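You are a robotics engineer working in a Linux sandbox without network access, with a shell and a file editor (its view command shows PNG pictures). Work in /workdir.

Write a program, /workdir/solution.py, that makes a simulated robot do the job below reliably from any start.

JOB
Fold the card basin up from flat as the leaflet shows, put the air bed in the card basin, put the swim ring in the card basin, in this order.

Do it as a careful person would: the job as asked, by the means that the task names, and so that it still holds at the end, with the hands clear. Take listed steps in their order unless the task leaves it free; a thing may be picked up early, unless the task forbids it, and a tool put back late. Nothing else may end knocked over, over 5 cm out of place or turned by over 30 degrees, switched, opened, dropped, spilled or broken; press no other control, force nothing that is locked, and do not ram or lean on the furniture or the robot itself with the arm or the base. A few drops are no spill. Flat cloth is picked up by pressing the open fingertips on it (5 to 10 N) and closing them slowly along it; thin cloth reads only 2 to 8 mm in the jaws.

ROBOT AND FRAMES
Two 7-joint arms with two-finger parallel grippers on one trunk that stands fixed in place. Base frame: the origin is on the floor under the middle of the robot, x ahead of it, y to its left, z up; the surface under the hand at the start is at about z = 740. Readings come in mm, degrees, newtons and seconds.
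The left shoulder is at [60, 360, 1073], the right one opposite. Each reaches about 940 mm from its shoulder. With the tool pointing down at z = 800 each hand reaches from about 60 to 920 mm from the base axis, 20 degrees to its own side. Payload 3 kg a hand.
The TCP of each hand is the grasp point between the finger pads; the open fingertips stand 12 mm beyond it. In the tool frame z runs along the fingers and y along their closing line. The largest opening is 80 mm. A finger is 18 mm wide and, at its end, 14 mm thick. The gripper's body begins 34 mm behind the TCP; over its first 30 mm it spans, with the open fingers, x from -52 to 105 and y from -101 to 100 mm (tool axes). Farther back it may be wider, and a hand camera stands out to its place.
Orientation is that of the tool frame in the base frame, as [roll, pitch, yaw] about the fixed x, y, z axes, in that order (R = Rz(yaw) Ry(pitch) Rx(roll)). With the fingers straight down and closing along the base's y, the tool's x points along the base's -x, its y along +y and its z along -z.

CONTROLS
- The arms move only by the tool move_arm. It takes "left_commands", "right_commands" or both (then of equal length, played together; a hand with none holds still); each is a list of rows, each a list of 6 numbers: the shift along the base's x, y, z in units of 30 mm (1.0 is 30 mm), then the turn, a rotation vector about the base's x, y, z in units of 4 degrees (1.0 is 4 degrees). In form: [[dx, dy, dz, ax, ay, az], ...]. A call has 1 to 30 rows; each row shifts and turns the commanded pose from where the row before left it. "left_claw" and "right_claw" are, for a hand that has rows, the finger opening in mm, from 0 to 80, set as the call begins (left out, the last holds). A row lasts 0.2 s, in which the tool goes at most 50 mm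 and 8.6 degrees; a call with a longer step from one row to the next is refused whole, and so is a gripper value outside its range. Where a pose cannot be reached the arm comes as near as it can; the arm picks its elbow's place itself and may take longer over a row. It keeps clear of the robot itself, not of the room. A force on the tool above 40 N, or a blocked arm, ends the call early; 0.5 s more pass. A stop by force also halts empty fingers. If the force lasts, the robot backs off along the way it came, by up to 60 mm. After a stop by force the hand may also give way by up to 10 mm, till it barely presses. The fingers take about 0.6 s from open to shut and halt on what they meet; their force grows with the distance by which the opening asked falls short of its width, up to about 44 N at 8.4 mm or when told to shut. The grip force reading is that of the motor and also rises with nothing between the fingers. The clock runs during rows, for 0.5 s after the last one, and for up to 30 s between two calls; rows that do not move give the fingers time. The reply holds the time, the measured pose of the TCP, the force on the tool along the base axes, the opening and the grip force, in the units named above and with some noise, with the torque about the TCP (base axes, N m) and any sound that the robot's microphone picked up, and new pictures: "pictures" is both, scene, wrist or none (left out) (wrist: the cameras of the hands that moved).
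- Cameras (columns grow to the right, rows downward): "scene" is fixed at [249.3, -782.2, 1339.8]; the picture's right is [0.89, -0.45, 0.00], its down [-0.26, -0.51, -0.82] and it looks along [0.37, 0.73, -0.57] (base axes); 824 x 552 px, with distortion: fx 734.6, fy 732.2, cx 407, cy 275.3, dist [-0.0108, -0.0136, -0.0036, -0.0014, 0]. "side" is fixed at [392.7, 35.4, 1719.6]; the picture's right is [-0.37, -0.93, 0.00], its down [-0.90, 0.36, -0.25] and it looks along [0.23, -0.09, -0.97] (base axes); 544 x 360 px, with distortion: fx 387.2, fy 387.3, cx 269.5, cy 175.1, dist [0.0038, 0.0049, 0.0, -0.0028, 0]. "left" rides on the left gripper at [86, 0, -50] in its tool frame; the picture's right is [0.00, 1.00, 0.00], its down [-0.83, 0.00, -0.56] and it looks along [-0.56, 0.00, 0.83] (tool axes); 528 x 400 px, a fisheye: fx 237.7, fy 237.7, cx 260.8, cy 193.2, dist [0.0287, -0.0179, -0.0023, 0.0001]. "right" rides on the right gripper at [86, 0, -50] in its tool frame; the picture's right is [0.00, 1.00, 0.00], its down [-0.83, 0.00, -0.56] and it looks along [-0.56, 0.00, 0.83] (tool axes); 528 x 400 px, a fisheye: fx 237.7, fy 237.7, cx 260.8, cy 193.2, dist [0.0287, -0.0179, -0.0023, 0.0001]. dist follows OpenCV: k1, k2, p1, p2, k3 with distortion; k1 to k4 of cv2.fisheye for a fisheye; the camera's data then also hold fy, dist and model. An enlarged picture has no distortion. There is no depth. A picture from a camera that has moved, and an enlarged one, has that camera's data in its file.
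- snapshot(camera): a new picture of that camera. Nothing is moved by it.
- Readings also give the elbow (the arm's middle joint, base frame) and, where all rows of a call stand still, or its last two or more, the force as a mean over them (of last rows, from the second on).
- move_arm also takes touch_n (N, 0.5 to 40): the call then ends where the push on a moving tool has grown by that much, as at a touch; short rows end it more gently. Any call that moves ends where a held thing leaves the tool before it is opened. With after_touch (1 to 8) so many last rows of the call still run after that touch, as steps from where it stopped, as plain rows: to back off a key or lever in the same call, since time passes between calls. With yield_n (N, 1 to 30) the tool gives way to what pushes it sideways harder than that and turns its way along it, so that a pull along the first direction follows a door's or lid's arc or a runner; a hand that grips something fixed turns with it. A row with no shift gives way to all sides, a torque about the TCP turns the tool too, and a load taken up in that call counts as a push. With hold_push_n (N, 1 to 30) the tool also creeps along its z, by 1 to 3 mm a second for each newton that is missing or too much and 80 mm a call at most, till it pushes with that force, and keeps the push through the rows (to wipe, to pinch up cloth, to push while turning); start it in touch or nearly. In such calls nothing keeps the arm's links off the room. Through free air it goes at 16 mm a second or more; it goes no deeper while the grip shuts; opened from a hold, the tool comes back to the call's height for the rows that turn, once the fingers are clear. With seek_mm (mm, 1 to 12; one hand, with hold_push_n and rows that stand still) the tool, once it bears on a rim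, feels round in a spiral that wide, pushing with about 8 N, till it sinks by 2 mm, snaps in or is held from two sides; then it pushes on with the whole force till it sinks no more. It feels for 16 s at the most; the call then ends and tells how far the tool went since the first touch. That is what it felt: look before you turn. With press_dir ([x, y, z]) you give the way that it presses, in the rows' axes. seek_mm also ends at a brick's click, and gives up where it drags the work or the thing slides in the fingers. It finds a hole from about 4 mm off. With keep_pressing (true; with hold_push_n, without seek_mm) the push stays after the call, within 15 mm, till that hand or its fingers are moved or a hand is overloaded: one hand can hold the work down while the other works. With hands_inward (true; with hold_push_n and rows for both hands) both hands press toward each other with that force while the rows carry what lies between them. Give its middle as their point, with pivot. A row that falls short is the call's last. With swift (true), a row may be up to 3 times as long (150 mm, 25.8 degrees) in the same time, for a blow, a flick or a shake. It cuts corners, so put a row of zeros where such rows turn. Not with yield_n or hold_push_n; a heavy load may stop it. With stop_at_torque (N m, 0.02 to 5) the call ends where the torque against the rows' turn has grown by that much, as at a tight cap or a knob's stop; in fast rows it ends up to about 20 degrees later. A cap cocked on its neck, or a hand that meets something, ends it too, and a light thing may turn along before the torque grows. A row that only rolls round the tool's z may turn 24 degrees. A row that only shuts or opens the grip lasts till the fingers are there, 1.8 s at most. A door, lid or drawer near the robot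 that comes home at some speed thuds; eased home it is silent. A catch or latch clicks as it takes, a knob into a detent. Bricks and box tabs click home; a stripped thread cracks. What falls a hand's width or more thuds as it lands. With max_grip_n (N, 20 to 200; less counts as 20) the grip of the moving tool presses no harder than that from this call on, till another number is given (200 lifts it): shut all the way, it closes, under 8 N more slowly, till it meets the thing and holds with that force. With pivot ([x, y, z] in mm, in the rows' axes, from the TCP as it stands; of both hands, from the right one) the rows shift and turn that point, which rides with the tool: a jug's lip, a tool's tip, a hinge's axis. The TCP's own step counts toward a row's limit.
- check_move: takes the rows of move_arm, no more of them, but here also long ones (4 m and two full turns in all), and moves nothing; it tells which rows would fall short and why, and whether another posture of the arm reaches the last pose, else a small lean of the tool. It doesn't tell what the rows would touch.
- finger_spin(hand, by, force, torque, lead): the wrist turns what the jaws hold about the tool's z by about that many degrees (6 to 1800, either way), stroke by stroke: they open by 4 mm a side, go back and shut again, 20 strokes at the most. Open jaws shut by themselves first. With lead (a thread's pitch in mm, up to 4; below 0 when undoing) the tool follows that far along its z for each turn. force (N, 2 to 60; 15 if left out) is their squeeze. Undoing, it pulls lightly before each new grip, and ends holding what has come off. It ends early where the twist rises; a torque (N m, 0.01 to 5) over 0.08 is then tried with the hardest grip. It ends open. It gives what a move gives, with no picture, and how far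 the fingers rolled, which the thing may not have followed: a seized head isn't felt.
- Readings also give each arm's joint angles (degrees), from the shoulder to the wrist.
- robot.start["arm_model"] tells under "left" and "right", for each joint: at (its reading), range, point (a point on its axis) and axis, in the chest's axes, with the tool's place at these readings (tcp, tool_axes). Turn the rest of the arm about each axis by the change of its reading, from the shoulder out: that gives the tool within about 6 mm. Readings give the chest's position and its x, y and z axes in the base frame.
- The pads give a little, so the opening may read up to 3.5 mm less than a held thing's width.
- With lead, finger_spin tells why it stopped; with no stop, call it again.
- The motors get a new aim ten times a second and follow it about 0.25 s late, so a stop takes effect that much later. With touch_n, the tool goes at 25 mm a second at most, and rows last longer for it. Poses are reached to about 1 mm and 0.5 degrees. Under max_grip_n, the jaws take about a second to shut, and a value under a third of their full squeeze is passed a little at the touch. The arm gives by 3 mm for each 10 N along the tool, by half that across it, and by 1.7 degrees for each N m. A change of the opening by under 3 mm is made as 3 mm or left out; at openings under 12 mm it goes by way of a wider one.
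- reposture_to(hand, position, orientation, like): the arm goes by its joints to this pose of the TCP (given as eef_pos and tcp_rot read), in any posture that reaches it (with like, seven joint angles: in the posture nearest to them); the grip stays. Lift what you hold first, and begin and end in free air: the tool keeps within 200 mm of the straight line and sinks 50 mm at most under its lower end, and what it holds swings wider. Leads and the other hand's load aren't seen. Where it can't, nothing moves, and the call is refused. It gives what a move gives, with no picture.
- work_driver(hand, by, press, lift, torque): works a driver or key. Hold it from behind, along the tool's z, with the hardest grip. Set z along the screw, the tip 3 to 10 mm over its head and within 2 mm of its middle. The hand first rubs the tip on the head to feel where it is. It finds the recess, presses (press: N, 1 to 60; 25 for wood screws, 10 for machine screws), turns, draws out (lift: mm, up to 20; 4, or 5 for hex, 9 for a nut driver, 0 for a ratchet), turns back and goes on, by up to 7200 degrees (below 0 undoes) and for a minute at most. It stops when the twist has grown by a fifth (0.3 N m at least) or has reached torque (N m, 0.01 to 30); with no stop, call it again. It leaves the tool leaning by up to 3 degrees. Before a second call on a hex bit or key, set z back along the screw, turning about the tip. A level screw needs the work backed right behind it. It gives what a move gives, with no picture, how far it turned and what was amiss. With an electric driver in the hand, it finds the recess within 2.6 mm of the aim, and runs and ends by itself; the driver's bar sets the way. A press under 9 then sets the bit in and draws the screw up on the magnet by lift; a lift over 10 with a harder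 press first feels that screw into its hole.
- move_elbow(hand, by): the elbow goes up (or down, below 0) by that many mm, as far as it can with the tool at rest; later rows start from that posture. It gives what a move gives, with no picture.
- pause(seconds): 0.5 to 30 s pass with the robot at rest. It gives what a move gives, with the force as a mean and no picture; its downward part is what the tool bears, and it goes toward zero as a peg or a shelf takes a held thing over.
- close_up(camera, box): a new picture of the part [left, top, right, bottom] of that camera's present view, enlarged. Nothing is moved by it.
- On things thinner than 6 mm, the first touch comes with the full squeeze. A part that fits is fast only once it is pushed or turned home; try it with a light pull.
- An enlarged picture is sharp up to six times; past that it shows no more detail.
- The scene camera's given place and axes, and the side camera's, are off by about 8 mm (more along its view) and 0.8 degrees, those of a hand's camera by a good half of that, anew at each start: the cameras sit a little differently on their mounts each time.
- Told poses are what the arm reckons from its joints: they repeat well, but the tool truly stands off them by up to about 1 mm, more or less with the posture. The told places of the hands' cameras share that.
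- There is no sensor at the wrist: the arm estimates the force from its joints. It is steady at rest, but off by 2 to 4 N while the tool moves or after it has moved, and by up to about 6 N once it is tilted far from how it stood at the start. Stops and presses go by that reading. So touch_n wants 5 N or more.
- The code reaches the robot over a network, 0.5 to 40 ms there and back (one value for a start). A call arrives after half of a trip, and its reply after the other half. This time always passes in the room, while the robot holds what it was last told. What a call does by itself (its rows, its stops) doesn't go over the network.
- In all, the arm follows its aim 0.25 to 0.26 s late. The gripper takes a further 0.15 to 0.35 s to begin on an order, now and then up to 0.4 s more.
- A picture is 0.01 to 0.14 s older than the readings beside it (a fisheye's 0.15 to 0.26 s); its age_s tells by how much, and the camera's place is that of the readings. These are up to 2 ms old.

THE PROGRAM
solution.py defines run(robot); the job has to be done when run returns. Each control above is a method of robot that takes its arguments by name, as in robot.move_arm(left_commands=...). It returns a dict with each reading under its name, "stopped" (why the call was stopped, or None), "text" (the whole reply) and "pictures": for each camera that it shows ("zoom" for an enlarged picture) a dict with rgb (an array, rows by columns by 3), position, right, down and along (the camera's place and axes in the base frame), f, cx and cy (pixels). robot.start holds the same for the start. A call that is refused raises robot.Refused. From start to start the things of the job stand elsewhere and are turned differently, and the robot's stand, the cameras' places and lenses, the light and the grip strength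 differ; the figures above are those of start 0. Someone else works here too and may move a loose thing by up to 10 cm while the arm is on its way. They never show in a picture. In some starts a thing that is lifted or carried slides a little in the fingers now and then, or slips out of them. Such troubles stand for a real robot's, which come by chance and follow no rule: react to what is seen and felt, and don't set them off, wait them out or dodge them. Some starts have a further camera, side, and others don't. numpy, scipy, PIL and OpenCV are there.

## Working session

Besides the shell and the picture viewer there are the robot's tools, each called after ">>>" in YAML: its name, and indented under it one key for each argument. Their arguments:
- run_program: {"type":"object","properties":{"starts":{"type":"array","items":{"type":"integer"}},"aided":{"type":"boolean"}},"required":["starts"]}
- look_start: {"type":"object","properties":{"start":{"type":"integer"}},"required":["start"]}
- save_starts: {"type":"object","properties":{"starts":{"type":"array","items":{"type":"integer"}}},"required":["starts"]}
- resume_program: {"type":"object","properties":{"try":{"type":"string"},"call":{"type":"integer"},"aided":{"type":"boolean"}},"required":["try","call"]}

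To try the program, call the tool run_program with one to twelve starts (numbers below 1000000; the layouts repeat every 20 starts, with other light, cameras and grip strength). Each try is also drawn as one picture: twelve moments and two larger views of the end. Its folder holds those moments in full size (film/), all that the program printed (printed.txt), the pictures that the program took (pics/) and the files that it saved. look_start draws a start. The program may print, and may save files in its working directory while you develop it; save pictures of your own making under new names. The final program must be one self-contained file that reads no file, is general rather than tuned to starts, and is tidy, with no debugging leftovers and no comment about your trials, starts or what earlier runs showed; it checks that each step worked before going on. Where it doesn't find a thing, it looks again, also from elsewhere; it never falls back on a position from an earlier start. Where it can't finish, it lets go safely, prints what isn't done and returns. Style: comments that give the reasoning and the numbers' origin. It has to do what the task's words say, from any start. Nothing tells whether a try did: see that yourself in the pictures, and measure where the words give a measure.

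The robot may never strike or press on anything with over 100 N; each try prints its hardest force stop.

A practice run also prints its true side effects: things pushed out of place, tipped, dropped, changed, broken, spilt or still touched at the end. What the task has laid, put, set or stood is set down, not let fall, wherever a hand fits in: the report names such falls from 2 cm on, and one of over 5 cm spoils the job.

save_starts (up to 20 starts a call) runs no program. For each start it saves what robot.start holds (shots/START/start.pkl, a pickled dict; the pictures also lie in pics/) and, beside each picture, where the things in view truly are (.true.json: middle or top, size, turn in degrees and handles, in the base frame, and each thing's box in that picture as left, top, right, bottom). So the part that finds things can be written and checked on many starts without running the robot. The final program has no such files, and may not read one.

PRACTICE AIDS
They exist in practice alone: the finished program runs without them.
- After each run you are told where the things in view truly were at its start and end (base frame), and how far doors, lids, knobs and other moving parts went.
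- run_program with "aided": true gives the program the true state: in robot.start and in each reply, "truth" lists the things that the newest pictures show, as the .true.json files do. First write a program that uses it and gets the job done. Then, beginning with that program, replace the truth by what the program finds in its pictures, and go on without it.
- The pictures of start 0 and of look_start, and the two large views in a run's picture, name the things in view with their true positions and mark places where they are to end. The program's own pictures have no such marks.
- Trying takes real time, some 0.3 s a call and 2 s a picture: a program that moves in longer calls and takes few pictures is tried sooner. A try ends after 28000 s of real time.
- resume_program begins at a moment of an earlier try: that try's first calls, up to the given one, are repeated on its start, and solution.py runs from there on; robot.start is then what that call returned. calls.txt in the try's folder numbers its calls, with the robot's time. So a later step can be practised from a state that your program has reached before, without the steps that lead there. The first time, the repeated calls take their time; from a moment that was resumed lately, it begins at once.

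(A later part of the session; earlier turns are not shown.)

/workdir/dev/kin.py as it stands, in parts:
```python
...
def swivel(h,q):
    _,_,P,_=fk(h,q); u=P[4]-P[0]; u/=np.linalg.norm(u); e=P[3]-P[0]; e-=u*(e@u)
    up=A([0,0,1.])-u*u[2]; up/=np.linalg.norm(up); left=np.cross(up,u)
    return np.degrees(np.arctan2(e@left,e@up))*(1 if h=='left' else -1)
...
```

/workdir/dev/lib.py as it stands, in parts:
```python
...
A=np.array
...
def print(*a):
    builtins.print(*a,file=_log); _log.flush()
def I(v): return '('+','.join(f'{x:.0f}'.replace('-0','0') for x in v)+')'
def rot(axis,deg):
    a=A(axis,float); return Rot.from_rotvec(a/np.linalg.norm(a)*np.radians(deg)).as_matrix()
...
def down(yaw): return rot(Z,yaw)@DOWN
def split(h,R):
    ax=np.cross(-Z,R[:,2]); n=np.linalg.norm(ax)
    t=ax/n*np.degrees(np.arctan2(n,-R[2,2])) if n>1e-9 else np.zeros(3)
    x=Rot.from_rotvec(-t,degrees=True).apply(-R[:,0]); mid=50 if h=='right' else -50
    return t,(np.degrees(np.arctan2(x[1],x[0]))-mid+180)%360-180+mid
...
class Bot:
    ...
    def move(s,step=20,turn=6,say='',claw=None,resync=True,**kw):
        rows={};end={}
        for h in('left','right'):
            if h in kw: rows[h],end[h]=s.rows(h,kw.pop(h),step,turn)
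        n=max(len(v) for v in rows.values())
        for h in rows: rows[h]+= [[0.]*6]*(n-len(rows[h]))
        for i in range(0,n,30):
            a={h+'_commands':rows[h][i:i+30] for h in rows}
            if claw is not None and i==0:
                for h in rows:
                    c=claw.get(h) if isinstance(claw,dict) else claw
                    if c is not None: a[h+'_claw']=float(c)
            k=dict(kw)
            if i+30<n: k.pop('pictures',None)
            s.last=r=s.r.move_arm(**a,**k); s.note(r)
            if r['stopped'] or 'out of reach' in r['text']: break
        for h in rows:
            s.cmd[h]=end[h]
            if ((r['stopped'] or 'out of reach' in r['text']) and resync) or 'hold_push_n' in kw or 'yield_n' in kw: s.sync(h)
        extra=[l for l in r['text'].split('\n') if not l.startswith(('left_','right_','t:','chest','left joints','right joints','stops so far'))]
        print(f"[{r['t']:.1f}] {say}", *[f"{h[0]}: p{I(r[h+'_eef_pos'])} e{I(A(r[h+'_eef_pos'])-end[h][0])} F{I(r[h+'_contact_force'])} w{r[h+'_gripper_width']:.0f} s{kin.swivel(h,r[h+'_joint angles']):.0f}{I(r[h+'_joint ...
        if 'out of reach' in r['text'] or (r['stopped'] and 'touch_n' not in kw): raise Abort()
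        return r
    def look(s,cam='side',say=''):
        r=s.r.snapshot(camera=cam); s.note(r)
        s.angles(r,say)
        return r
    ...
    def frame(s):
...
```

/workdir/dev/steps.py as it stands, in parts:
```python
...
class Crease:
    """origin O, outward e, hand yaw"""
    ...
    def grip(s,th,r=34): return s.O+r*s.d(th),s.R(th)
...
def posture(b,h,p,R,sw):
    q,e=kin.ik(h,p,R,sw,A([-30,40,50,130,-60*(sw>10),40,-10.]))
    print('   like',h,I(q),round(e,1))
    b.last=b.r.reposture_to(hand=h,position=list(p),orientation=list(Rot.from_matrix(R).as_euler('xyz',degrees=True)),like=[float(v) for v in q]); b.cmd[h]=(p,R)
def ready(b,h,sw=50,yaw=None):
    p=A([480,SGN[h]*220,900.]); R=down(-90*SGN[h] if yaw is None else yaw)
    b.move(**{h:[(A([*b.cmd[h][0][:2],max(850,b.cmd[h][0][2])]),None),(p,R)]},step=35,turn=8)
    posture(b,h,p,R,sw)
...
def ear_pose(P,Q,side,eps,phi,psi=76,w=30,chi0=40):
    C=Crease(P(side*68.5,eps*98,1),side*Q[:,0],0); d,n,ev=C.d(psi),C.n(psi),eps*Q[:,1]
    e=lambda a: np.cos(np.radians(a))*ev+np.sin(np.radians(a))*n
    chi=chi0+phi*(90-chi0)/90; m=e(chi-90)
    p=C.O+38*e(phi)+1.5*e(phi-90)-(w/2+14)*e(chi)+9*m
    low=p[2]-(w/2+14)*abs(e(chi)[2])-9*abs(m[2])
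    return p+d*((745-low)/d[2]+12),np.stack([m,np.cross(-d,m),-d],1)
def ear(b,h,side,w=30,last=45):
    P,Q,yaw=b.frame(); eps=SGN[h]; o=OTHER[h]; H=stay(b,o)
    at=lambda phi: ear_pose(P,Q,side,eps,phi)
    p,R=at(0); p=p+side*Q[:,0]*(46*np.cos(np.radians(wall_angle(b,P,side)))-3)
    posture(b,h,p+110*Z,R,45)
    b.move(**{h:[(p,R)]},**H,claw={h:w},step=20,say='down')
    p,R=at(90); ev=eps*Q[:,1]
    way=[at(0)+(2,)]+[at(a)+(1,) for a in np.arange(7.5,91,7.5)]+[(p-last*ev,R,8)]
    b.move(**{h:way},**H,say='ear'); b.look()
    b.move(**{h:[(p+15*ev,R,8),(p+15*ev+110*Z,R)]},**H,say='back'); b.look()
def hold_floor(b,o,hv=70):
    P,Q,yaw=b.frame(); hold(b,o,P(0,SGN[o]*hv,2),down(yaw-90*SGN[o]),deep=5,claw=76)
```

>>> resume_program:
  try: "runs/028_start11"
  call: 65
  aided: true

```text
start 11: the program crashed; ended at 179 s after 4 calls; force stops 0; side effects: card pool is still touched; picture: runs/031_start11/film.png
truly, at the start (base frame, mm): card basin middle [484.0, 42.0, 741.0], turned -94.0 degrees; air bed middle [462.0, -224.0, 749.0], turned -39.0 degrees; card basin top [488.0, 42.0, 742.0], turned -94.0 degrees; swim ring middle [461.0, 389.0, 749.0], turned -113.0 degrees; card basin right back ear middle [566.0, -92.0, 741.0], turned to 0.0 degrees (shut 90.0, open 0.0); card basin leaflet middle [730.0, 42.0, 873.0], turned -107.0 degrees; card basin right inner wall middle [473.0, -133.0, 741.0], turned to 0.0 degrees (shut 90.0, open 0.0); card basin right wall top middle [474.0, -108.0, 741.0], turned to 0.0 degrees (shut 90.0, open 0.0); card basin right outer wall middle [476.0, -82.0, 741.0], turned to 0.0 degrees (shut 90.0, open 0.0); card basin left inner wall middle [496.0, 218.0, 741.0], turned to 0.0 degrees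 (shut 90.0, open 0.0); card basin left wall top middle [494.0, 192.0, 741.0], turned to 0.0 degrees (shut 90.0, open 0.0); card basin back wall middle [576.0, 36.0, 741.0], turned to -0.0 degrees (shut 90.0, open 0.0); card basin left outer wall middle [493.0, 167.0, 741.0], turned to 0.0 degrees (shut 90.0, open 0.0); card basin left back ear middle [583.0, 165.0, 741.0], turned to 0.0 degrees (shut 90.0, open 0.0); card basin left front ear middle [403.0, 177.0, 741.0], turned to 0.0 degrees (shut 90.0, open 0.0); card basin right front ear middle [385.0, -80.0, 741.0], turned to 0.0 degrees (shut 90.0, open 0.0)
truly, at the end (base frame, mm): card basin middle [363.0, 43.0, 741.0], turned 90.0 degrees; air bed middle [462.0, -224.0, 749.0], turned -39.0 degrees; card basin top [359.0, 43.0, 742.0], turned 90.0 degrees; swim ring middle [461.0, 389.0, 749.0], turned -113.0 degrees; card basin right outer wall middle [364.0, 168.0, 741.0], turned to 0.1 degrees (shut 90.0, open 0.0); card basin right wall top middle [364.0, 194.0, 741.0], turned to 0.1 degrees (shut 90.0, open 0.0); card basin right back ear middle [289.0, 172.0, 762.0], turned to 0.1 degrees (shut 90.0, open 0.0); card basin right front ear middle [444.0, 172.0, 760.0], turned to 0.0 degrees (shut 90.0, open 0.0); card basin back wall middle [288.0, 44.0, 763.0], turned to 72.2 degrees (shut 90.0, open 0.0); card basin right inner wall middle [364.0, 219.0, 741.0], turned to -0.0 degrees (shut 90.0, open 0.0); card basin front wall middle [444.0, 43.0, 762.0], turned to 60.5 degrees (shut 90.0, open 0.0); card basin left outer wall middle [363.0, -81.0, 741.0], turned to 0.3 degrees (shut 90.0, open 0.0); card basin left front ear middle [442.0, -86.0, 760.0], turned to -0.0 degrees (shut 90.0, open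 0.0); card basin left back ear middle [288.0, -85.0, 762.0], turned to 0.5 degrees (shut 90.0, open 0.0); card basin left inner wall middle [362.0, -132.0, 741.0], turned to -0.0 degrees (shut 90.0, open 0.0); card basin left wall top middle [363.0, -107.0, 741.0], turned to 0.1 degrees (shut 90.0, open 0.0)
truly, parts that move: card basin right back ear turns from 90 (shut) to 0 (open) degrees: 0 at the start, 0 to 0.1 on the way, 0.1 at the end; card basin right inner wall turns from 90 (shut) to 0 (open) degrees: 0 at the start, 0 to 0 on the way, -0 at the end; card basin right wall top turns from 90 (shut) to 0 (open) degrees: 0 at the start, 0 to 0.1 on the way, 0.1 at the end; card basin right outer wall turns from 90 (shut) to 0 (open) degrees: 0 at the start, 0 to 0.1 on the way, 0.1 at the end; card basin left inner wall turns from 90 (shut) to 0 (open) degrees: 0 at the start, 0 to 0 on the way, -0 at the end; card basin left wall top turns from 90 (shut) to 0 (open) degrees: 0 at the start, 0 to 0.1 on the way, 0.1 at the end; card basin back wall turns from 90 (shut) to 0 (open) degrees: -0 at the start, -0 to 72.3 on the way, 72.2 at the end; card basin left outer wall turns from 90 (shut) to 0 (open) degrees: 0 at the start, 0 to 0.3 on the way, 0.3 at the end
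Traceback (most recent call last):
  File "solution.py", line 5, in run
    try: go(b)
         ~~^^^
  File "solution.py", line 10, in go
    ear(b,'right',-1)
    ~~~^^^^^^^^^^^^^^
  File "/workdir/dev/steps.py", line 81, in ear
    posture(b,h,p+110*Z,R,45)
    ~~~~~~~^^^^^^^^^^^^^^^^^^
  File "/workdir/dev/steps.py", line 53, in posture
    b.last=b.r.reposture_to(hand=h,position=list(p),orientation=list(Rot.from_matrix(R).as_euler('xyz',degrees=True)),like=[float(v) for v in q]); b.cmd[h]=(p,R)
           ~~~~~~~~~~~~~~~~^^^^^^^^^^^^^^^^^^^^^^^^^^^^^^^^^^^^^^^^^^^^^^^^^^^^^^^^^^^^^^^^^^^^^^^^^^^^^^^^^^^^^^^^^^^^^^^^^^^^^^^^^^^^^^^^^^^^^^
Refused: it found no way there; nothing moved
```

```bash
cd /workdir && ./pl 260 | sed -e 's/ F([^)]*) w76 s[^ ]*//'
```

```text
      [363.0, 43.0, 741.0] yaw 90.0 tilt 0 bw=72 fw=60
[179.0] hold l: p(363,113,754) e(-1,-1,5) 
   like right (-52,46,99,163,-83,56,77) 0.0
```

```bash
cd /workdir && python3 - <<'E'
s=open('dev/steps.py').read()
s=s.replace("""    posture(b,h,p+110*Z,R,45)
    b.move(**{h:[(p,R)]},**H,claw={h:w},step=20,say='down')""","""    b.move(**{h:[(p+60*Z,R),(p,R)]},**H,claw={h:w},step=25,turn=8,say='down')""")
s=s.replace("(p+15*ev+110*Z,R)","(p+15*ev+65*Z,R)")
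open('dev/steps.py','w').write(s)
E
cat > pl <<'E'
#!/bin/bash
d=$(ls -d runs/*/ | tail -1); sed -e 's/stopped in row \([0-9]*\) ([a-z]* hand): the force on the tool changed by as much.*/TOUCH \1/' -e 's/ [a-z]*=-\?0\b//g' -e 's/ e(-\?[01],-\?[01],-\?[01])//g' -e 's/\.0\([],]\| \)/\1/g' -e 's/ tilt 0//' -e 's/[lr]: p([^)]*) e([^)]*) F(\([^)]*\)) w76 s[^ ]*/H(\1)/' $d/log.txt | uniq | cut -c1-${1:-200}
E
```

```text
(no output)
```

>>> resume_program:
  try: "runs/028_start11"
  call: 65
  aided: true

```text
start 11: the program ran to its end; ended at 199 s after 11 calls; force stops 0; side effects: card pool is still touched; card pool front is still touched; card pool left front ear is still touched; picture: runs/032_start11/film.png
truly, at the start (base frame, mm): card basin middle [484.0, 42.0, 741.0], turned -94.0 degrees; air bed middle [462.0, -224.0, 749.0], turned -39.0 degrees; card basin top [488.0, 42.0, 742.0], turned -94.0 degrees; swim ring middle [461.0, 389.0, 749.0], turned -113.0 degrees; card basin right back ear middle [566.0, -92.0, 741.0], turned to 0.0 degrees (shut 90.0, open 0.0); card basin leaflet middle [730.0, 42.0, 873.0], turned -107.0 degrees; card basin right inner wall middle [473.0, -133.0, 741.0], turned to 0.0 degrees (shut 90.0, open 0.0); card basin right wall top middle [474.0, -108.0, 741.0], turned to 0.0 degrees (shut 90.0, open 0.0); card basin right outer wall middle [476.0, -82.0, 741.0], turned to 0.0 degrees (shut 90.0, open 0.0); card basin left inner wall middle [496.0, 218.0, 741.0], turned to 0.0 degrees (shut 90.0, open 0.0); card basin left wall top middle [494.0, 192.0, 741.0], turned to 0.0 degrees (shut 90.0, open 0.0); card basin back wall middle [576.0, 36.0, 741.0], turned to -0.0 degrees (shut 90.0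, open 0.0); card basin left outer wall middle [493.0, 167.0, 741.0], turned to 0.0 degrees (shut 90.0, open 0.0); card basin left back ear middle [583.0, 165.0, 741.0], turned to 0.0 degrees (shut 90.0, open 0.0); card basin left front ear middle [403.0, 177.0, 741.0], turned to 0.0 degrees (shut 90.0, open 0.0); card basin right front ear middle [385.0, -80.0, 741.0], turned to 0.0 degrees (shut 90.0, open 0.0)
truly, at the end (base frame, mm): card basin middle [363.0, 43.0, 741.0], turned 90.0 degrees; air bed middle [462.0, -224.0, 749.0], turned -39.0 degrees; card basin top [359.0, 43.0, 742.0], turned 90.0 degrees; swim ring middle [461.0, 389.0, 749.0], turned -113.0 degrees; card basin left front ear middle [420.0, -35.0, 770.0], turned to 132.1 degrees (shut 90.0, open 0.0); card basin right outer wall middle [364.0, 168.0, 741.0], turned to 0.1 degrees (shut 90.0, open 0.0); card basin left outer wall middle [363.0, -81.0, 741.0], turned to 0.3 degrees (shut 90.0, open 0.0); card basin right wall top middle [364.0, 193.0, 741.0], turned to 0.1 degrees (shut 90.0, open 0.0); card basin front wall middle [441.0, 43.0, 763.0], turned to 66.8 degrees (shut 90.0, open 0.0); card basin left wall top middle [363.0, -107.0, 741.0], turned to 0.1 degrees (shut 90.0, open 0.0); card basin right back ear middle [288.0, 172.0, 762.0], turned to 0.1 degrees (shut 90.0, open 0.0); card basin right front ear middle [441.0, 171.0, 761.0], turned to 0.0 degrees (shut 90.0, open 0.0); card basin back wall middle [287.0, 44.0, 763.0], turned to 69.9 degrees (shut 90.0, open 0.0); card basin right inner wall middle [364.0, 219.0, 741.0], turned to -0.0 degrees (shut 90.0, open 0.0); card basin left inner wall middle [362.0, -133.0, 741.0], turned to -0.0 degrees (shut 90.0, open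 0.0); card basin left back ear middle [315.0, -61.0, 772.0], turned to 77.8 degrees (shut 90.0, open 0.0)
truly, parts that move: card basin right back ear turns from 90 (shut) to 0 (open) degrees: 0 at the start, 0 to 0.1 on the way, 0.1 at the end; card basin right inner wall turns from 90 (shut) to 0 (open) degrees: 0 at the start, 0 to 0 on the way, -0 at the end; card basin right wall top turns from 90 (shut) to 0 (open) degrees: 0 at the start, 0 to 0.1 on the way, 0.1 at the end; card basin right outer wall turns from 90 (shut) to 0 (open) degrees: 0 at the start, 0 to 0.1 on the way, 0.1 at the end; card basin left inner wall turns from 90 (shut) to 0 (open) degrees: 0 at the start, 0 to 0 on the way, -0 at the end; card basin left wall top turns from 90 (shut) to 0 (open) degrees: 0 at the start, 0 to 0.1 on the way, 0.1 at the end; card basin back wall turns from 90 (shut) to 0 (open) degrees: -0 at the start, -0 to 72.3 on the way, 69.9 at the end; card basin left outer wall turns from 90 (shut) to 0 (open) degrees: 0 at the start, 0 to 0.3 on the way, 0.3 at the end
```

```bash
cd /workdir && ./pl 260; tail -3 $(ls -d runs/*/ | tail -1)calls.txt
```

```text
      [363, 43, 741] yaw 90 bw=72 fw=60
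[179] hold H(-1,2,16) 
[183.1] down H(-1,2,16) r: p(249,-76,763) F(-1,-1,1) w30 s-22(162,-51,-11) 
[188.1] ear H(-1,2,16) r: p(298,-20,764) F(0,0,0) w30 s-10(149,-56,2) 
      [363, 43, 741] yaw 90 bw=71 fw=60 lbe=152
[191.1] back H(-1,3,16) r: p(298,-81,829) F(0,0,-1) w30 s-3(162,-55,8) 
      [363, 43, 741] yaw 90 bw=70 fw=60 lbe=78
[193.9] down H(-1,1,17) r: p(484,-77,764) F(0,0,1) w30 s-17(122,38,44) 
[198.7] ear H(-1,2,16) r: p(428,-42,764) e(-1,-22,1) F(2,-2,1) w30 s-13(128,36,39) right hand out of reach, approached as far as the arm can: row 19 (row 19: the arm would meet the other arm; short by 5 mm and 0 degrees)
     ABORT [363, 43, 741] yaw 90 bw=70 fw=67 lbe=78 lfe=132
74 193.9 s move_arm
75 198.7 s move_arm
76 198.7 s snapshot
```

```bash
cd /workdir && cp solution.py tmp/sol_ears.py && cat > solution.py <<'E'
import sys; sys.path.insert(0,'/workdir/dev')
from steps import *
def run(robot):
    b=Bot(robot)
    try: go(b)
    except Abort: b.look('scene','ABORT')
def go(b):
    h='right'
    def m(p,R,say):
        r=b.move(right=[(A(p,float),R)],step=25,turn=8); q=r[h+'_joint angles']; print(say,round(r['t'],1),I(q),round(kin.swivel(h,q)))
    L=rot(Y,-14)
    m([400,-150,850],down(90),'a')
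    m([300,-80,830],down(90),'b')
    m([250,-77,830],down(90),'c')
    m([250,-77,830],L@down(90),'lean')
    for y in (80,70,60,50,40): m([250,-77,830],L@down(y),f'yaw{y}')
    m([250,-77,830],L@down(90),'yaw90')
    m([400,-150,850],down(90),'a')
    for by in (-30,-30,60):
        r=b.r.move_elbow(hand=h,by=by); q=r[h+'_joint angles']; print('elbow',by,round(r['t'],1),I(q),round(kin.swivel(h,q)),r['text'][-150:].replace('\n','|'))
    ready(b,'right'); 
    m([250,-77,830],L@down(90),'lean')
    m([250,-77,830],L@down(40),'40')
E
```

```text
(no output)
```

>>> resume_program:
  try: "runs/028_start11"
  call: 65
  aided: true

```text
start 11: the program ran to its end; ended at 183 s after 8 calls; force stops 0; side effects: none; picture: runs/033_start11/film.png
truly, at the start (base frame, mm): card basin middle [484.0, 42.0, 741.0], turned -94.0 degrees; air bed middle [462.0, -224.0, 749.0], turned -39.0 degrees; card basin top [488.0, 42.0, 742.0], turned -94.0 degrees; swim ring middle [461.0, 389.0, 749.0], turned -113.0 degrees; card basin right back ear middle [566.0, -92.0, 741.0], turned to 0.0 degrees (shut 90.0, open 0.0); card basin leaflet middle [730.0, 42.0, 873.0], turned -107.0 degrees; card basin right inner wall middle [473.0, -133.0, 741.0], turned to 0.0 degrees (shut 90.0, open 0.0); card basin right wall top middle [474.0, -108.0, 741.0], turned to 0.0 degrees (shut 90.0, open 0.0); card basin right outer wall middle [476.0, -82.0, 741.0], turned to 0.0 degrees (shut 90.0, open 0.0); card basin left inner wall middle [496.0, 218.0, 741.0], turned to 0.0 degrees (shut 90.0, open 0.0); card basin left wall top middle [494.0, 192.0, 741.0], turned to 0.0 degrees (shut 90.0, open 0.0); card basin back wall middle [576.0, 36.0, 741.0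], turned to -0.0 degrees (shut 90.0, open 0.0); card basin left outer wall middle [493.0, 167.0, 741.0], turned to 0.0 degrees (shut 90.0, open 0.0); card basin left back ear middle [583.0, 165.0, 741.0], turned to 0.0 degrees (shut 90.0, open 0.0); card basin left front ear middle [403.0, 177.0, 741.0], turned to 0.0 degrees (shut 90.0, open 0.0); card basin right front ear middle [385.0, -80.0, 741.0], turned to 0.0 degrees (shut 90.0, open 0.0)
truly, at the end (base frame, mm): card basin middle [363.0, 43.0, 741.0], turned 90.0 degrees; air bed middle [462.0, -224.0, 749.0], turned -39.0 degrees; card basin top [359.0, 43.0, 742.0], turned 90.0 degrees; swim ring middle [461.0, 389.0, 749.0], turned -113.0 degrees; card basin left back ear middle [288.0, -85.0, 762.0], turned to 0.5 degrees (shut 90.0, open 0.0); card basin back wall middle [288.0, 44.0, 763.0], turned to 72.3 degrees (shut 90.0, open 0.0); card basin left outer wall middle [363.0, -81.0, 741.0], turned to 0.3 degrees (shut 90.0, open 0.0); card basin left wall top middle [363.0, -107.0, 741.0], turned to 0.1 degrees (shut 90.0, open 0.0); card basin right front ear middle [444.0, 172.0, 760.0], turned to 0.0 degrees (shut 90.0, open 0.0); card basin left inner wall middle [362.0, -132.0, 742.0], turned to -0.0 degrees (shut 90.0, open 0.0); card basin right inner wall middle [364.0, 219.0, 741.0], turned to -0.0 degrees (shut 90.0, open 0.0); card basin right wall top middle [364.0, 194.0, 741.0], turned to 0.1 degrees (shut 90.0, open 0.0); card basin right outer wall middle [364.0, 168.0, 741.0], turned to 0.1 degrees (shut 90.0, open 0.0); card basin left front ear middle [442.0, -86.0, 760.0], turned to -0.0 degrees (shut 90.0, open 0.0); card basin front wall middle [444.0, 43.0, 762.0], turned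 to 60.5 degrees (shut 90.0, open 0.0); card basin right back ear middle [289.0, 172.0, 762.0], turned to 0.1 degrees (shut 90.0, open 0.0)
truly, parts that move: card basin right back ear turns from 90 (shut) to 0 (open) degrees: 0 at the start, 0 to 0.1 on the way, 0.1 at the end; card basin right inner wall turns from 90 (shut) to 0 (open) degrees: 0 at the start, 0 to 0 on the way, -0 at the end; card basin right wall top turns from 90 (shut) to 0 (open) degrees: 0 at the start, 0 to 0.1 on the way, 0.1 at the end; card basin right outer wall turns from 90 (shut) to 0 (open) degrees: 0 at the start, 0 to 0.1 on the way, 0.1 at the end; card basin left inner wall turns from 90 (shut) to 0 (open) degrees: 0 at the start, 0 to 0 on the way, -0 at the end; card basin left wall top turns from 90 (shut) to 0 (open) degrees: 0 at the start, 0 to 0.1 on the way, 0.1 at the end; card basin back wall turns from 90 (shut) to 0 (open) degrees: -0 at the start, -0 to 72.3 on the way, 72.3 at the end; card basin left outer wall turns from 90 (shut) to 0 (open) degrees: 0 at the start, 0 to 0.3 on the way, 0.3 at the end
```

```bash
cd /workdir && ./pl 260
```

```text
a 175.4 (-61,45,82,150,-69,49,-11) 45
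b 176.9 (-44,43,80,155,-74,44,9) 42
c 178 (-44,41,83,160,-74,42,16) 41
lean 180.6 (-50,-2,101,165,-60,11,20) -1
yaw80 181.6 (-49,-2,100,165,-59,11,28) -2
yaw70 182.5 (-48,-2,98,165,-59,10,39) -2
[183.4]  r: p(250,-77,830) F(-1,0,1) w50 s-2(165,-58,10) stopped in row 2 (right hand): the arm was blocked (arm near the robot's body); the commanded pose is now the measured one
     ABORT [363, 43, 741] yaw 90 bw=72 fw=60
```

```bash
cd /workdir && ./v2 side film:-1 && python3 - <<'E'
import cv2,numpy as np
a=cv2.imread('/workdir/tmp/v.png'); b=cv2.imread('/workdir/shots/11/pics/000_right.png'); c=cv2.imread('/workdir/shots/11/pics/000_left.png')
r=np.hstack([c,b]); w=max(a.shape[1],r.shape[1])
cv2.imwrite('/workdir/tmp/v.png',np.vstack([np.pad(x,((0,0),(0,w-x.shape[1]),(0,0))) for x in(a,r)]))
E
```

```text
(no output)
```

View /workdir/tmp/v.png

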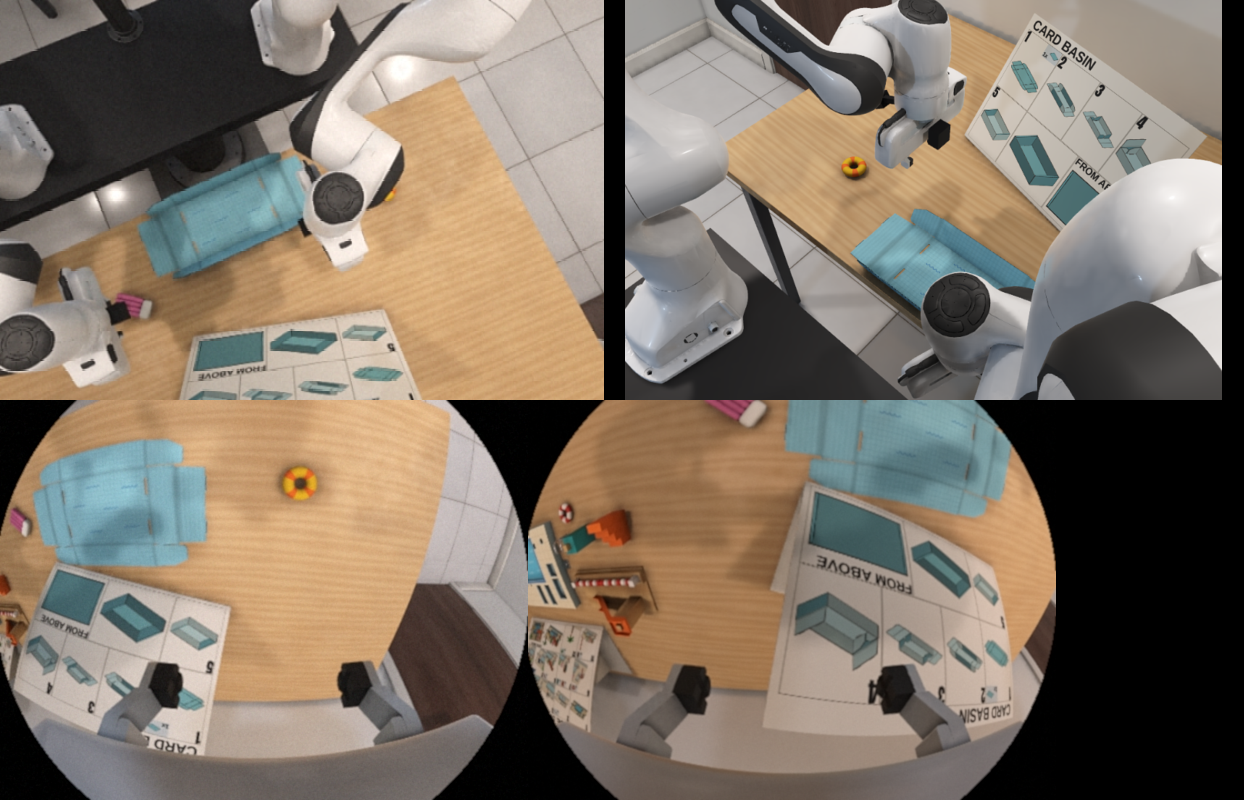

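```bash
cd /workdir && cat > solution.py <<'E'
import sys; sys.path.insert(0,'/workdir/dev')
from steps import *
def run(robot):
    b=Bot(robot)
    try: go(b)
    except Abort: b.look('scene','ABORT')
def go(b):
    b.look('side')
    hold_floor(b,'left')
    p=b.cmd['left'][0]
    b.move(left=[(p+2.5*Z,None,2),(p+A([52,-20,2.5]),None,10),(p+A([52,-20,0]),None,3)],say='slide'); b.look()
    ear(b,'right',-1)
    ear(b,'right',1)
    b.move(left=[(b.cmd['left'][0]+80*Z,None)],step=25)
    ready(b,'right'); ready(b,'left'); b.look(); b.look('scene')
    hold_floor(b,'right',55)
    ear(b,'left',-1)
    ear(b,'left',1)
    b.move(right=[(b.cmd['right'][0]+80*Z,None)],step=25)
    ready(b,'right'); ready(b,'left'); b.look(); b.look('scene')
E
```

```text
(no output)
```

>>> resume_program:
  try: "runs/028_start11"
  call: 65
  aided: true

```text
start 11: the program ran to its end; ended at 182 s after 5 calls; force stops 1, the hardest at 40 N; side effects: card pool is still touched; picture: runs/034_start11/film.png
truly, at the start (base frame, mm): card basin middle [484.0, 42.0, 741.0], turned -94.0 degrees; air bed middle [462.0, -224.0, 749.0], turned -39.0 degrees; card basin top [488.0, 42.0, 742.0], turned -94.0 degrees; swim ring middle [461.0, 389.0, 749.0], turned -113.0 degrees; card basin right back ear middle [566.0, -92.0, 741.0], turned to 0.0 degrees (shut 90.0, open 0.0); card basin leaflet middle [730.0, 42.0, 873.0], turned -107.0 degrees; card basin right inner wall middle [473.0, -133.0, 741.0], turned to 0.0 degrees (shut 90.0, open 0.0); card basin right wall top middle [474.0, -108.0, 741.0], turned to 0.0 degrees (shut 90.0, open 0.0); card basin right outer wall middle [476.0, -82.0, 741.0], turned to 0.0 degrees (shut 90.0, open 0.0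); card basin left inner wall middle [496.0, 218.0, 741.0], turned to 0.0 degrees (shut 90.0, open 0.0); card basin left wall top middle [494.0, 192.0, 741.0], turned to 0.0 degrees (shut 90.0, open 0.0); card basin back wall middle [576.0, 36.0, 741.0], turned to -0.0 degrees (shut 90.0, open 0.0); card basin left outer wall middle [493.0, 167.0, 741.0], turned to 0.0 degrees (shut 90.0, open 0.0); card basin left back ear middle [583.0, 165.0, 741.0], turned to 0.0 degrees (shut 90.0, open 0.0); card basin left front ear middle [403.0, 177.0, 741.0], turned to 0.0 degrees (shut 90.0, open 0.0); card basin right front ear middle [385.0, -80.0, 741.0], turned to 0.0 degrees (shut 90.0, open 0.0)
truly, at the end (base frame, mm): card basin middle [389.0, 30.0, 741.0], turned 88.0 degrees; air bed middle [462.0, -224.0, 749.0], turned -39.0 degrees; card basin top [385.0, 31.0, 742.0], turned 88.0 degrees; swim ring middle [461.0, 389.0, 749.0], turned -113.0 degrees; card basin right outer wall middle [394.0, 155.0, 741.0], turned to 0.0 degrees (shut 90.0, open 0.0); card basin right wall top middle [395.0, 181.0, 741.0], turned to 0.1 degrees (shut 90.0, open 0.0); card basin right front ear middle [474.0, 156.0, 760.0], turned to 0.0 degrees (shut 90.0, open 0.0); card basin front wall middle [470.0, 27.0, 761.0], turned to 59.5 degrees (shut 90.0, open 0.0); card basin right back ear middle [319.0, 162.0, 762.0], turned to 0.1 degrees (shut 90.0, open 0.0); card basin right inner wall middle [396.0, 206.0, 741.0], turned to -0.0 degrees (shut 90.0, open 0.0); card basin back wall middle [313.0, 33.0, 763.0], turned to 72.0 degrees (shut 90.0, open 0.0); card basin left front ear middle [464.0, -101.0, 760.0], turned to 0.0 degrees (shut 90.0, open 0.0); card basin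 left outer wall middle [385.0, -94.0, 741.0], turned to 0.2 degrees (shut 90.0, open 0.0); card basin left inner wall middle [383.0, -145.0, 741.0], turned to -0.0 degrees (shut 90.0, open 0.0); card basin left wall top middle [384.0, -120.0, 741.0], turned to 0.1 degrees (shut 90.0, open 0.0); card basin left back ear middle [309.0, -95.0, 762.0], turned to 0.5 degrees (shut 90.0, open 0.0)
truly, parts that move: card basin right back ear turns from 90 (shut) to 0 (open) degrees: 0 at the start, 0 to 0.1 on the way, 0.1 at the end; card basin right inner wall turns from 90 (shut) to 0 (open) degrees: 0 at the start, 0 to 0 on the way, -0 at the end; card basin right wall top turns from 90 (shut) to 0 (open) degrees: 0 at the start, 0 to 0.1 on the way, 0.1 at the end; card basin right outer wall turns from 90 (shut) to 0 (open) degrees: 0 at the start, 0 to 0.1 on the way, 0 at the end; card basin left inner wall turns from 90 (shut) to 0 (open) degrees: 0 at the start, 0 to 0 on the way, -0 at the end; card basin left wall top turns from 90 (shut) to 0 (open) degrees: 0 at the start, 0 to 0.1 on the way, 0.1 at the end; card basin back wall turns from 90 (shut) to 0 (open) degrees: -0 at the start, -0 to 72.3 on the way, 72 at the end; card basin left outer wall turns from 90 (shut) to 0 (open) degrees: 0 at the start, 0 to 0.3 on the way, 0.2 at the end
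```

```bash
cd /workdir && ./pl 260; tail -3 $(ls -d runs/*/ | tail -1)calls.txt
```

```text
      [363, 43, 741] yaw 90 bw=72 fw=60
[179] hold H(-1,3,16) 
[181.9] slide H(0,-1,0) stopped in row 12 (left hand): the force on the tool passed its limit at 40 N (the readings are from after the stop); the commanded pose is now the measured one
     ABORT [389, 30, 741] yaw 88 bw=72 fw=60
68 179.0 s move_arm
69 181.9 s move_arm
70 181.9 s snapshot
```

```bash
cd /workdir && cat > solution.py <<'E'
import sys; sys.path.insert(0,'/workdir/dev')
from steps import *
def run(robot):
    b=Bot(robot)
    try: go(b)
    except Abort: b.look('scene','ABORT')
def go(b):
    b.look('side')
    P,Q,yaw=b.frame()
    C=Crease(P(-68.5,-55,1),-Q[:,0],yaw+90)
    b.move(right=[C.grip(t)+(1,) for t in range(114,83,-6)])
    C.O=C.O+A([50,-20,0])
    b.move(right=[C.grip(82)+(8,),C.grip(82)+(2,)],say='slide')
    b.move(right=[C.grip(82)+(3,)],claw=50)
    b.move(right=[C.grip(82,110)]); b.look()
    ready(b,'right'); ready(b,'left'); b.look()
    hold_floor(b,'left')
    ear(b,'right',-1)
    ear(b,'right',1)
    b.move(left=[(b.cmd['left'][0]+80*Z,None)],step=25)
    ready(b,'right'); ready(b,'left'); b.look(); b.look('scene')
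    hold_floor(b,'right',55)
    ear(b,'left',-1)
    ear(b,'left',1)
    b.move(right=[(b.cmd['right'][0]+80*Z,None)],step=25)
    ready(b,'right'); ready(b,'left'); b.look(); b.look('scene')
E
```

```text
(no output)
```

>>> resume_program:
  try: "runs/023_start11"
  call: 53
  aided: true

```text
start 11: the program ran to its end; ended at 218 s after 34 calls; force stops 0; side effects: card pool is still touched; picture: runs/035_start11/film.png
truly, at the start (base frame, mm): card basin middle [484.0, 42.0, 741.0], turned -94.0 degrees; air bed middle [462.0, -224.0, 749.0], turned -39.0 degrees; card basin top [488.0, 42.0, 742.0], turned -94.0 degrees; swim ring middle [461.0, 389.0, 749.0], turned -113.0 degrees; card basin right back ear middle [566.0, -92.0, 741.0], turned to 0.0 degrees (shut 90.0, open 0.0); card basin leaflet middle [730.0, 42.0, 873.0], turned -107.0 degrees; card basin right inner wall middle [473.0, -133.0, 741.0], turned to 0.0 degrees (shut 90.0, open 0.0); card basin right wall top middle [474.0, -108.0, 741.0], turned to 0.0 degrees (shut 90.0, open 0.0); card basin right outer wall middle [476.0, -82.0, 741.0], turned to 0.0 degrees (shut 90.0, open 0.0); card basin left inner wall middle [496.0, 218.0, 741.0], turned to 0.0 degrees (shut 90.0, open 0.0); card basin left wall top middle [494.0, 192.0, 741.0], turned to 0.0 degrees (shut 90.0, open 0.0); card basin back wall middle [576.0, 36.0, 741.0], turned to -0.0 degrees (shut 90.0, open 0.0); card basin left outer wall middle [493.0, 167.0, 741.0], turned to 0.0 degrees (shut 90.0, open 0.0); card basin left back ear middle [583.0, 165.0, 741.0], turned to 0.0 degrees (shut 90.0, open 0.0); card basin left front ear middle [403.0, 177.0, 741.0], turned to 0.0 degrees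 (shut 90.0, open 0.0); card basin right front ear middle [385.0, -80.0, 741.0], turned to 0.0 degrees (shut 90.0, open 0.0)
truly, at the end (base frame, mm): card basin middle [410.0, 23.0, 741.0], turned 90.0 degrees; air bed middle [462.0, -224.0, 749.0], turned -39.0 degrees; card basin top [406.0, 23.0, 742.0], turned 90.0 degrees; swim ring middle [461.0, 389.0, 749.0], turned -113.0 degrees; card basin left outer wall middle [409.0, -101.0, 741.0], turned to 0.3 degrees (shut 90.0, open 0.0); card basin left back ear middle [361.0, -82.0, 772.0], turned to 77.3 degrees (shut 90.0, open 0.0); card basin right back ear middle [334.0, 152.0, 762.0], turned to 0.1 degrees (shut 90.0, open 0.0); card basin left front ear middle [463.0, -82.0, 775.0], turned to 76.8 degrees (shut 90.0, open 0.0); card basin back wall middle [333.0, 23.0, 763.0], turned to 70.1 degrees (shut 90.0, open 0.0); card basin left wall top middle [409.0, -127.0, 741.0], turned to 0.1 degrees (shut 90.0, open 0.0); card basin front wall middle [490.0, 23.0, 762.0], turned to 60.9 degrees (shut 90.0, open 0.0); card basin left inner wall middle [409.0, -153.0, 741.0], turned to -0.0 degrees (shut 90.0, open 0.0); card basin right outer wall middle [410.0, 148.0, 741.0], turned to 0.1 degrees (shut 90.0, open 0.0); card basin right wall top middle [410.0, 174.0, 741.0], turned to 0.1 degrees (shut 90.0, open 0.0); card basin right inner wall middle [411.0, 199.0, 741.0], turned to -0.0 degrees (shut 90.0, open 0.0); card basin right front ear middle [490.0, 152.0, 760.0], turned to 0.0 degrees (shut 90.0, open 0.0)
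truly, parts that move: card basin right back ear turns from 90 (shut) to 0 (open) degrees: 0 at the start, 0 to 0.2 on the way, 0.1 at the end; card basin right inner wall turns from 90 (shut) to 0 (open) degrees: 0 at the start, 0 to 0 on the way, -0 at the end; card basin right wall top turns from 90 (shut) to 0 (open) degrees: 0 at the start, 0 to 0.1 on the way, 0.1 at the end; card basin right outer wall turns from 90 (shut) to 0 (open) degrees: 0 at the start, 0 to 0.2 on the way, 0.1 at the end; card basin left inner wall turns from 90 (shut) to 0 (open) degrees: 0 at the start, 0 to 0 on the way, -0 at the end; card basin left wall top turns from 90 (shut) to 0 (open) degrees: 0 at the start, 0 to 0.1 on the way, 0.1 at the end; card basin back wall turns from 90 (shut) to 0 (open) degrees: -0 at the start, -0 to 122.2 on the way, 70.1 at the end; card basin left outer wall turns from 90 (shut) to 0 (open) degrees: 0 at the start, 0 to 0.5 on the way, 0.3 at the end
```

```bash
cd /workdir && ./pl 260; grep -n -A2 repost $(ls -d runs/*/ | tail -1)calls.txt | tr '\n' ';'
```

```text
      [361, 44, 741] yaw 90 bw=122 fw=60
[159.8] slide r: p(336,-29,778) e(-2,1,4) F(-6,1,12) w2 s-4(151,-18,5) 
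      [410, 23, 741] yaw 90 bw=72 fw=60
   like right (-73,50,89,143,-63,58,-28) 0.0
   like left (-73,50,89,143,-63,59,-28) 0.0
      [410, 23, 741] yaw 90 bw=72 fw=60
[180.5] hold H(-2,3,15) 
[183.6] down H(-2,3,16) r: p(297,-97,763) F(0,1,0) w30 s34(154,-104,39) 
[188.6] ear H(-2,2,15) r: p(345,-41,764) F(0,-1,1) w30 s34(143,-96,39) 
      [410, 23, 741] yaw 90 bw=71 fw=60 lbe=151
[191.5] back H(-2,3,15) r: p(345,-101,829) F(-1,1,-1) w30 s18(156,-81,25) 
      [410, 23, 741] yaw 90 bw=70 fw=60 lbe=77
[194.3] down H(-2,3,14) r: p(531,-97,762) F(0,-1,0) w30 s50(114,-56,58) 
[199.3] ear H(-1,3,15) r: p(475,-41,764) F(0,-2,0) w30 s43(119,-50,51) 
      [410, 23, 741] yaw 90 bw=70 fw=66 lbe=77 lfe=151
[202.3] back H(-2,3,15) r: p(474,-101,829) F(-1,-1,0) w30 s40(128,-44,54) 
      [410, 23, 741] yaw 90 bw=70 fw=61 lbe=77 lfe=77
   like right (-73,50,89,143,-63,58,-28) 0.0
   like left (-73,50,89,143,-63,59,-28) 0.0
      [410, 23, 741] yaw 90 bw=70 fw=61 lbe=77 lfe=77
[214.5] hold H(-2,-5,15) 
[217.6] down l: p(323,154,834) e(28,11,71) F(-1,-1,0) w30 s1(167,-65,8) H(2,-2,0) stopped in row 10 (left hand): the arm was blocked (arm near the robot's body); the commanded pose is now the measured one
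     ABORT [410, 23, 741] yaw 90 bw=70 fw=61 lbe=77 lfe=77
61:61 170.2 s reposture_to;62-62 173.1 s move_arm;63:63 175.4 s reposture_to;64-64 175.4 s snapshot;65-65 177.9 s move_arm;--;79:79 206.4 s reposture_to;80-80 208.2 s move_arm;81:81 208.9 s reposture_to;82-82 209.0 s snapshot;83-83 209.0 s snapshot;
```

```bash
cd /workdir && python3 - <<'E'
s=open('dev/steps.py').read()
s=s.replace("at=lambda phi: ear_pose(P,Q,side,eps,phi)","at=lambda phi: ear_pose(P,Q,side,eps,phi,psi=80)")
s=s.replace("""    b.move(**{h:[(p+60*Z,R),(p,R)]},**H,claw={h:w},step=25,turn=8,say='down')""","""    up=lambda p,R: (A([p[0],p[1],815]),down(split(h,R)[1]))
    b.move(**{h:[up(p,R),(p,R)]},**H,claw={h:w},step=20,turn=8,say='down')""")
s=s.replace("(p+15*ev+65*Z,R)","up(p+15*ev,R)")
s=s.replace("    b.move(**{h:way},**H,say='ear'); b.look()\n","    if fine:\n        for i in range(0,len(way),4): b.move(**{h:way[i:i+4]},**H,say='ear'); b.look()\n    else: b.move(**{h:way},**H,say='ear'); b.look()\n").replace("last=45):","last=45,fine=False):")
open('dev/steps.py','w').write(s)
E
cat > solution.py <<'E'
import sys; sys.path.insert(0,'/workdir/dev')
from steps import *
def run(robot):
    b=Bot(robot)
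    try: go(b)
    except Abort: b.look('scene','ABORT')
def go(b):
    b.look('side')
    hold_floor(b,'right',55)
    ear(b,'left',-1,fine=True)
    ear(b,'left',1)
    b.move(right=[(b.cmd['right'][0]+80*Z,None)],step=25)
    ready(b,'right'); ready(b,'left'); b.look(); b.look('scene')
E
```

```text
(no output)
```

>>> resume_program:
  try: "runs/035_start11"
  call: 83
  aided: true

```text
start 11: the program ran to its end; ended at 246 s after 26 calls; force stops 0; side effects: none; picture: runs/036_start11/film.png
truly, at the start (base frame, mm): card basin middle [484.0, 42.0, 741.0], turned -94.0 degrees; air bed middle [462.0, -224.0, 749.0], turned -39.0 degrees; card basin top [488.0, 42.0, 742.0], turned -94.0 degrees; swim ring middle [461.0, 389.0, 749.0], turned -113.0 degrees; card basin right back ear middle [566.0, -92.0, 741.0], turned to 0.0 degrees (shut 90.0, open 0.0); card basin leaflet middle [730.0, 42.0, 873.0], turned -107.0 degrees; card basin right inner wall middle [473.0, -133.0, 741.0], turned to 0.0 degrees (shut 90.0, open 0.0); card basin right wall top middle [474.0, -108.0, 741.0], turned to 0.0 degrees (shut 90.0, open 0.0); card basin right outer wall middle [476.0, -82.0, 741.0], turned to 0.0 degrees (shut 90.0, open 0.0); card basin left inner wall middle [496.0, 218.0, 741.0], turned to 0.0 degrees (shut 90.0, open 0.0); card basin left wall top middle [494.0, 192.0, 741.0], turned to 0.0 degrees (shut 90.0, open 0.0); card basin back wall middle [576.0, 36.0, 741.0], turned to -0.0 degrees (shut 90.0, open 0.0); card basin left outer wall middle [493.0, 167.0, 741.0], turned to 0.0 degrees (shut 90.0, open 0.0); card basin left back ear middle [583.0, 165.0, 741.0], turned to 0.0 degrees (shut 90.0, open 0.0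); card basin left front ear middle [403.0, 177.0, 741.0], turned to 0.0 degrees (shut 90.0, open 0.0); card basin right front ear middle [385.0, -80.0, 741.0], turned to 0.0 degrees (shut 90.0, open 0.0)
truly, at the end (base frame, mm): card basin middle [409.0, 23.0, 741.0], turned 90.0 degrees; air bed middle [462.0, -224.0, 749.0], turned -39.0 degrees; card basin top [405.0, 23.0, 742.0], turned 90.0 degrees; swim ring middle [461.0, 389.0, 749.0], turned -113.0 degrees; card basin right front ear middle [463.0, 129.0, 775.0], turned to 76.8 degrees (shut 90.0, open 0.0); card basin right inner wall middle [409.0, 199.0, 741.0], turned to -0.0 degrees (shut 90.0, open 0.0); card basin right wall top middle [409.0, 174.0, 741.0], turned to 0.1 degrees (shut 90.0, open 0.0); card basin left inner wall middle [409.0, -152.0, 741.0], turned to -0.0 degrees (shut 90.0, open 0.0); card basin left front ear middle [463.0, -82.0, 775.0], turned to 76.7 degrees (shut 90.0, open 0.0); card basin right outer wall middle [409.0, 148.0, 741.0], turned to 0.1 degrees (shut 90.0, open 0.0); card basin left wall top middle [409.0, -127.0, 741.0], turned to 0.1 degrees (shut 90.0, open 0.0); card basin right back ear middle [361.0, 128.0, 772.0], turned to 77.8 degrees (shut 90.0, open 0.0); card basin left outer wall middle [409.0, -101.0, 741.0], turned to 0.3 degrees (shut 90.0, open 0.0); card basin left back ear middle [361.0, -82.0, 772.0], turned to 77.5 degrees (shut 90.0, open 0.0); card basin front wall middle [489.0, 23.0, 762.0], turned to 60.9 degrees (shut 90.0, open 0.0); card basin back wall middle [333.0, 23.0, 763.0], turned to 70.9 degrees (shut 90.0, open 0.0)
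truly, parts that move: card basin right back ear turns from 90 (shut) to 0 (open) degrees: 0 at the start, 0 to 152 on the way, 77.8 at the end; card basin right inner wall turns from 90 (shut) to 0 (open) degrees: 0 at the start, 0 to 0 on the way, -0 at the end; card basin right wall top turns from 90 (shut) to 0 (open) degrees: 0 at the start, 0 to 0.1 on the way, 0.1 at the end; card basin right outer wall turns from 90 (shut) to 0 (open) degrees: 0 at the start, 0 to 0.1 on the way, 0.1 at the end; card basin left inner wall turns from 90 (shut) to 0 (open) degrees: 0 at the start, 0 to 0 on the way, -0 at the end; card basin left wall top turns from 90 (shut) to 0 (open) degrees: 0 at the start, 0 to 0.1 on the way, 0.1 at the end; card basin back wall turns from 90 (shut) to 0 (open) degrees: -0 at the start, -0 to 122.2 on the way, 70.9 at the end; card basin left outer wall turns from 90 (shut) to 0 (open) degrees: 0 at the start, 0 to 0.3 on the way, 0.3 at the end
```

```bash
cd /workdir && ./pl 260; tail -2 $(ls -d runs/*/ | tail -1)calls.txt | tr '\n' ';'
```

```text
      [410, 23, 741] yaw 90 bw=70 fw=61 lbe=78 lfe=77
[214.6] hold r: p(410,-32,754) e(0,0,5) F(-2,-5,16) w77 s47(131,-79,46) 
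[218.2] down l: p(298,142,761) F(0,1,0) w30 s44(159,-107,45) r: p(410,-32,754) e(0,0,5) F(-2,-5,16) w77 s47(131,-79,46) 
[219.8] ear l: p(322,145,762) F(-1,-2,0) w30 s41(157,-106,42) r: p(410,-32,754) e(0,0,5) F(-1,-5,15) w77 s47(131,-79,46) 
      [410, 23, 741] yaw 90 bw=80 fw=61 lbe=78 lfe=77 rbe=28
[221.2] ear l: p(336,143,762) F(-1,0,-1) w30 s40(155,-104,40) r: p(410,-32,754) e(0,0,5) F(-1,-4,15) w77 s47(131,-79,46) 
      [410, 23, 741] yaw 90 bw=81 fw=61 lbe=78 lfe=77 rbe=56
[222.6] ear l: p(344,133,763) F(1,0,0) w30 s39(153,-102,39) r: p(410,-32,754) e(0,0,5) F(-2,-6,16) w77 s47(131,-79,46) 
      [410, 23, 741] yaw 90 bw=78 fw=61 lbe=78 lfe=77 rbe=86
[225] ear l: p(347,86,763) F(-1,0,-1) w30 s41(148,-98,42) r: p(410,-32,754) e(0,0,5) F(-1,-4,15) w77 s47(131,-79,46) 
      [410, 23, 741] yaw 90 bw=72 fw=61 lbe=78 lfe=77 rbe=152
[228] back l: p(346,145,815) F(0,0,0) w30 s36(156,-73,38) r: p(410,-32,754) e(0,0,5) F(-1,-4,15) w77 s47(131,-79,46) 
      [410, 23, 741] yaw 90 bw=71 fw=61 lbe=78 lfe=77 rbe=78
[231.3] down l: p(528,141,762) F(0,0,0) w30 s52(120,-65,57) r: p(410,-32,754) e(0,0,5) F(-1,-4,15) w77 s47(131,-79,46) 
[236.2] ear l: p(472,86,762) F(1,1,0) w30 s46(126,-61,50) r: p(410,-32,754) e(0,0,5) F(-1,-4,15) w77 s47(131,-79,46) 
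      [410, 23, 741] yaw 90 bw=71 fw=71 lbe=78 lfe=77 rbe=78 rfe=150
[239] back l: p(472,147,815) F(0,-1,0) w30 s39(138,-66,43) H(-1,-3,14) 
      [409, 23, 741] yaw 90 bw=71 fw=61 lbe=78 lfe=77 rbe=78 rfe=77
   like right (-73,50,89,143,-63,58,-28) 0.0
   like left (-73,50,89,143,-63,59,-28) 0.0
      [409, 23, 741] yaw 90 bw=71 fw=61 lbe=78 lfe=77 rbe=78 rfe=77
108 245.6 s snapshot;109 245.6 s snapshot;
```

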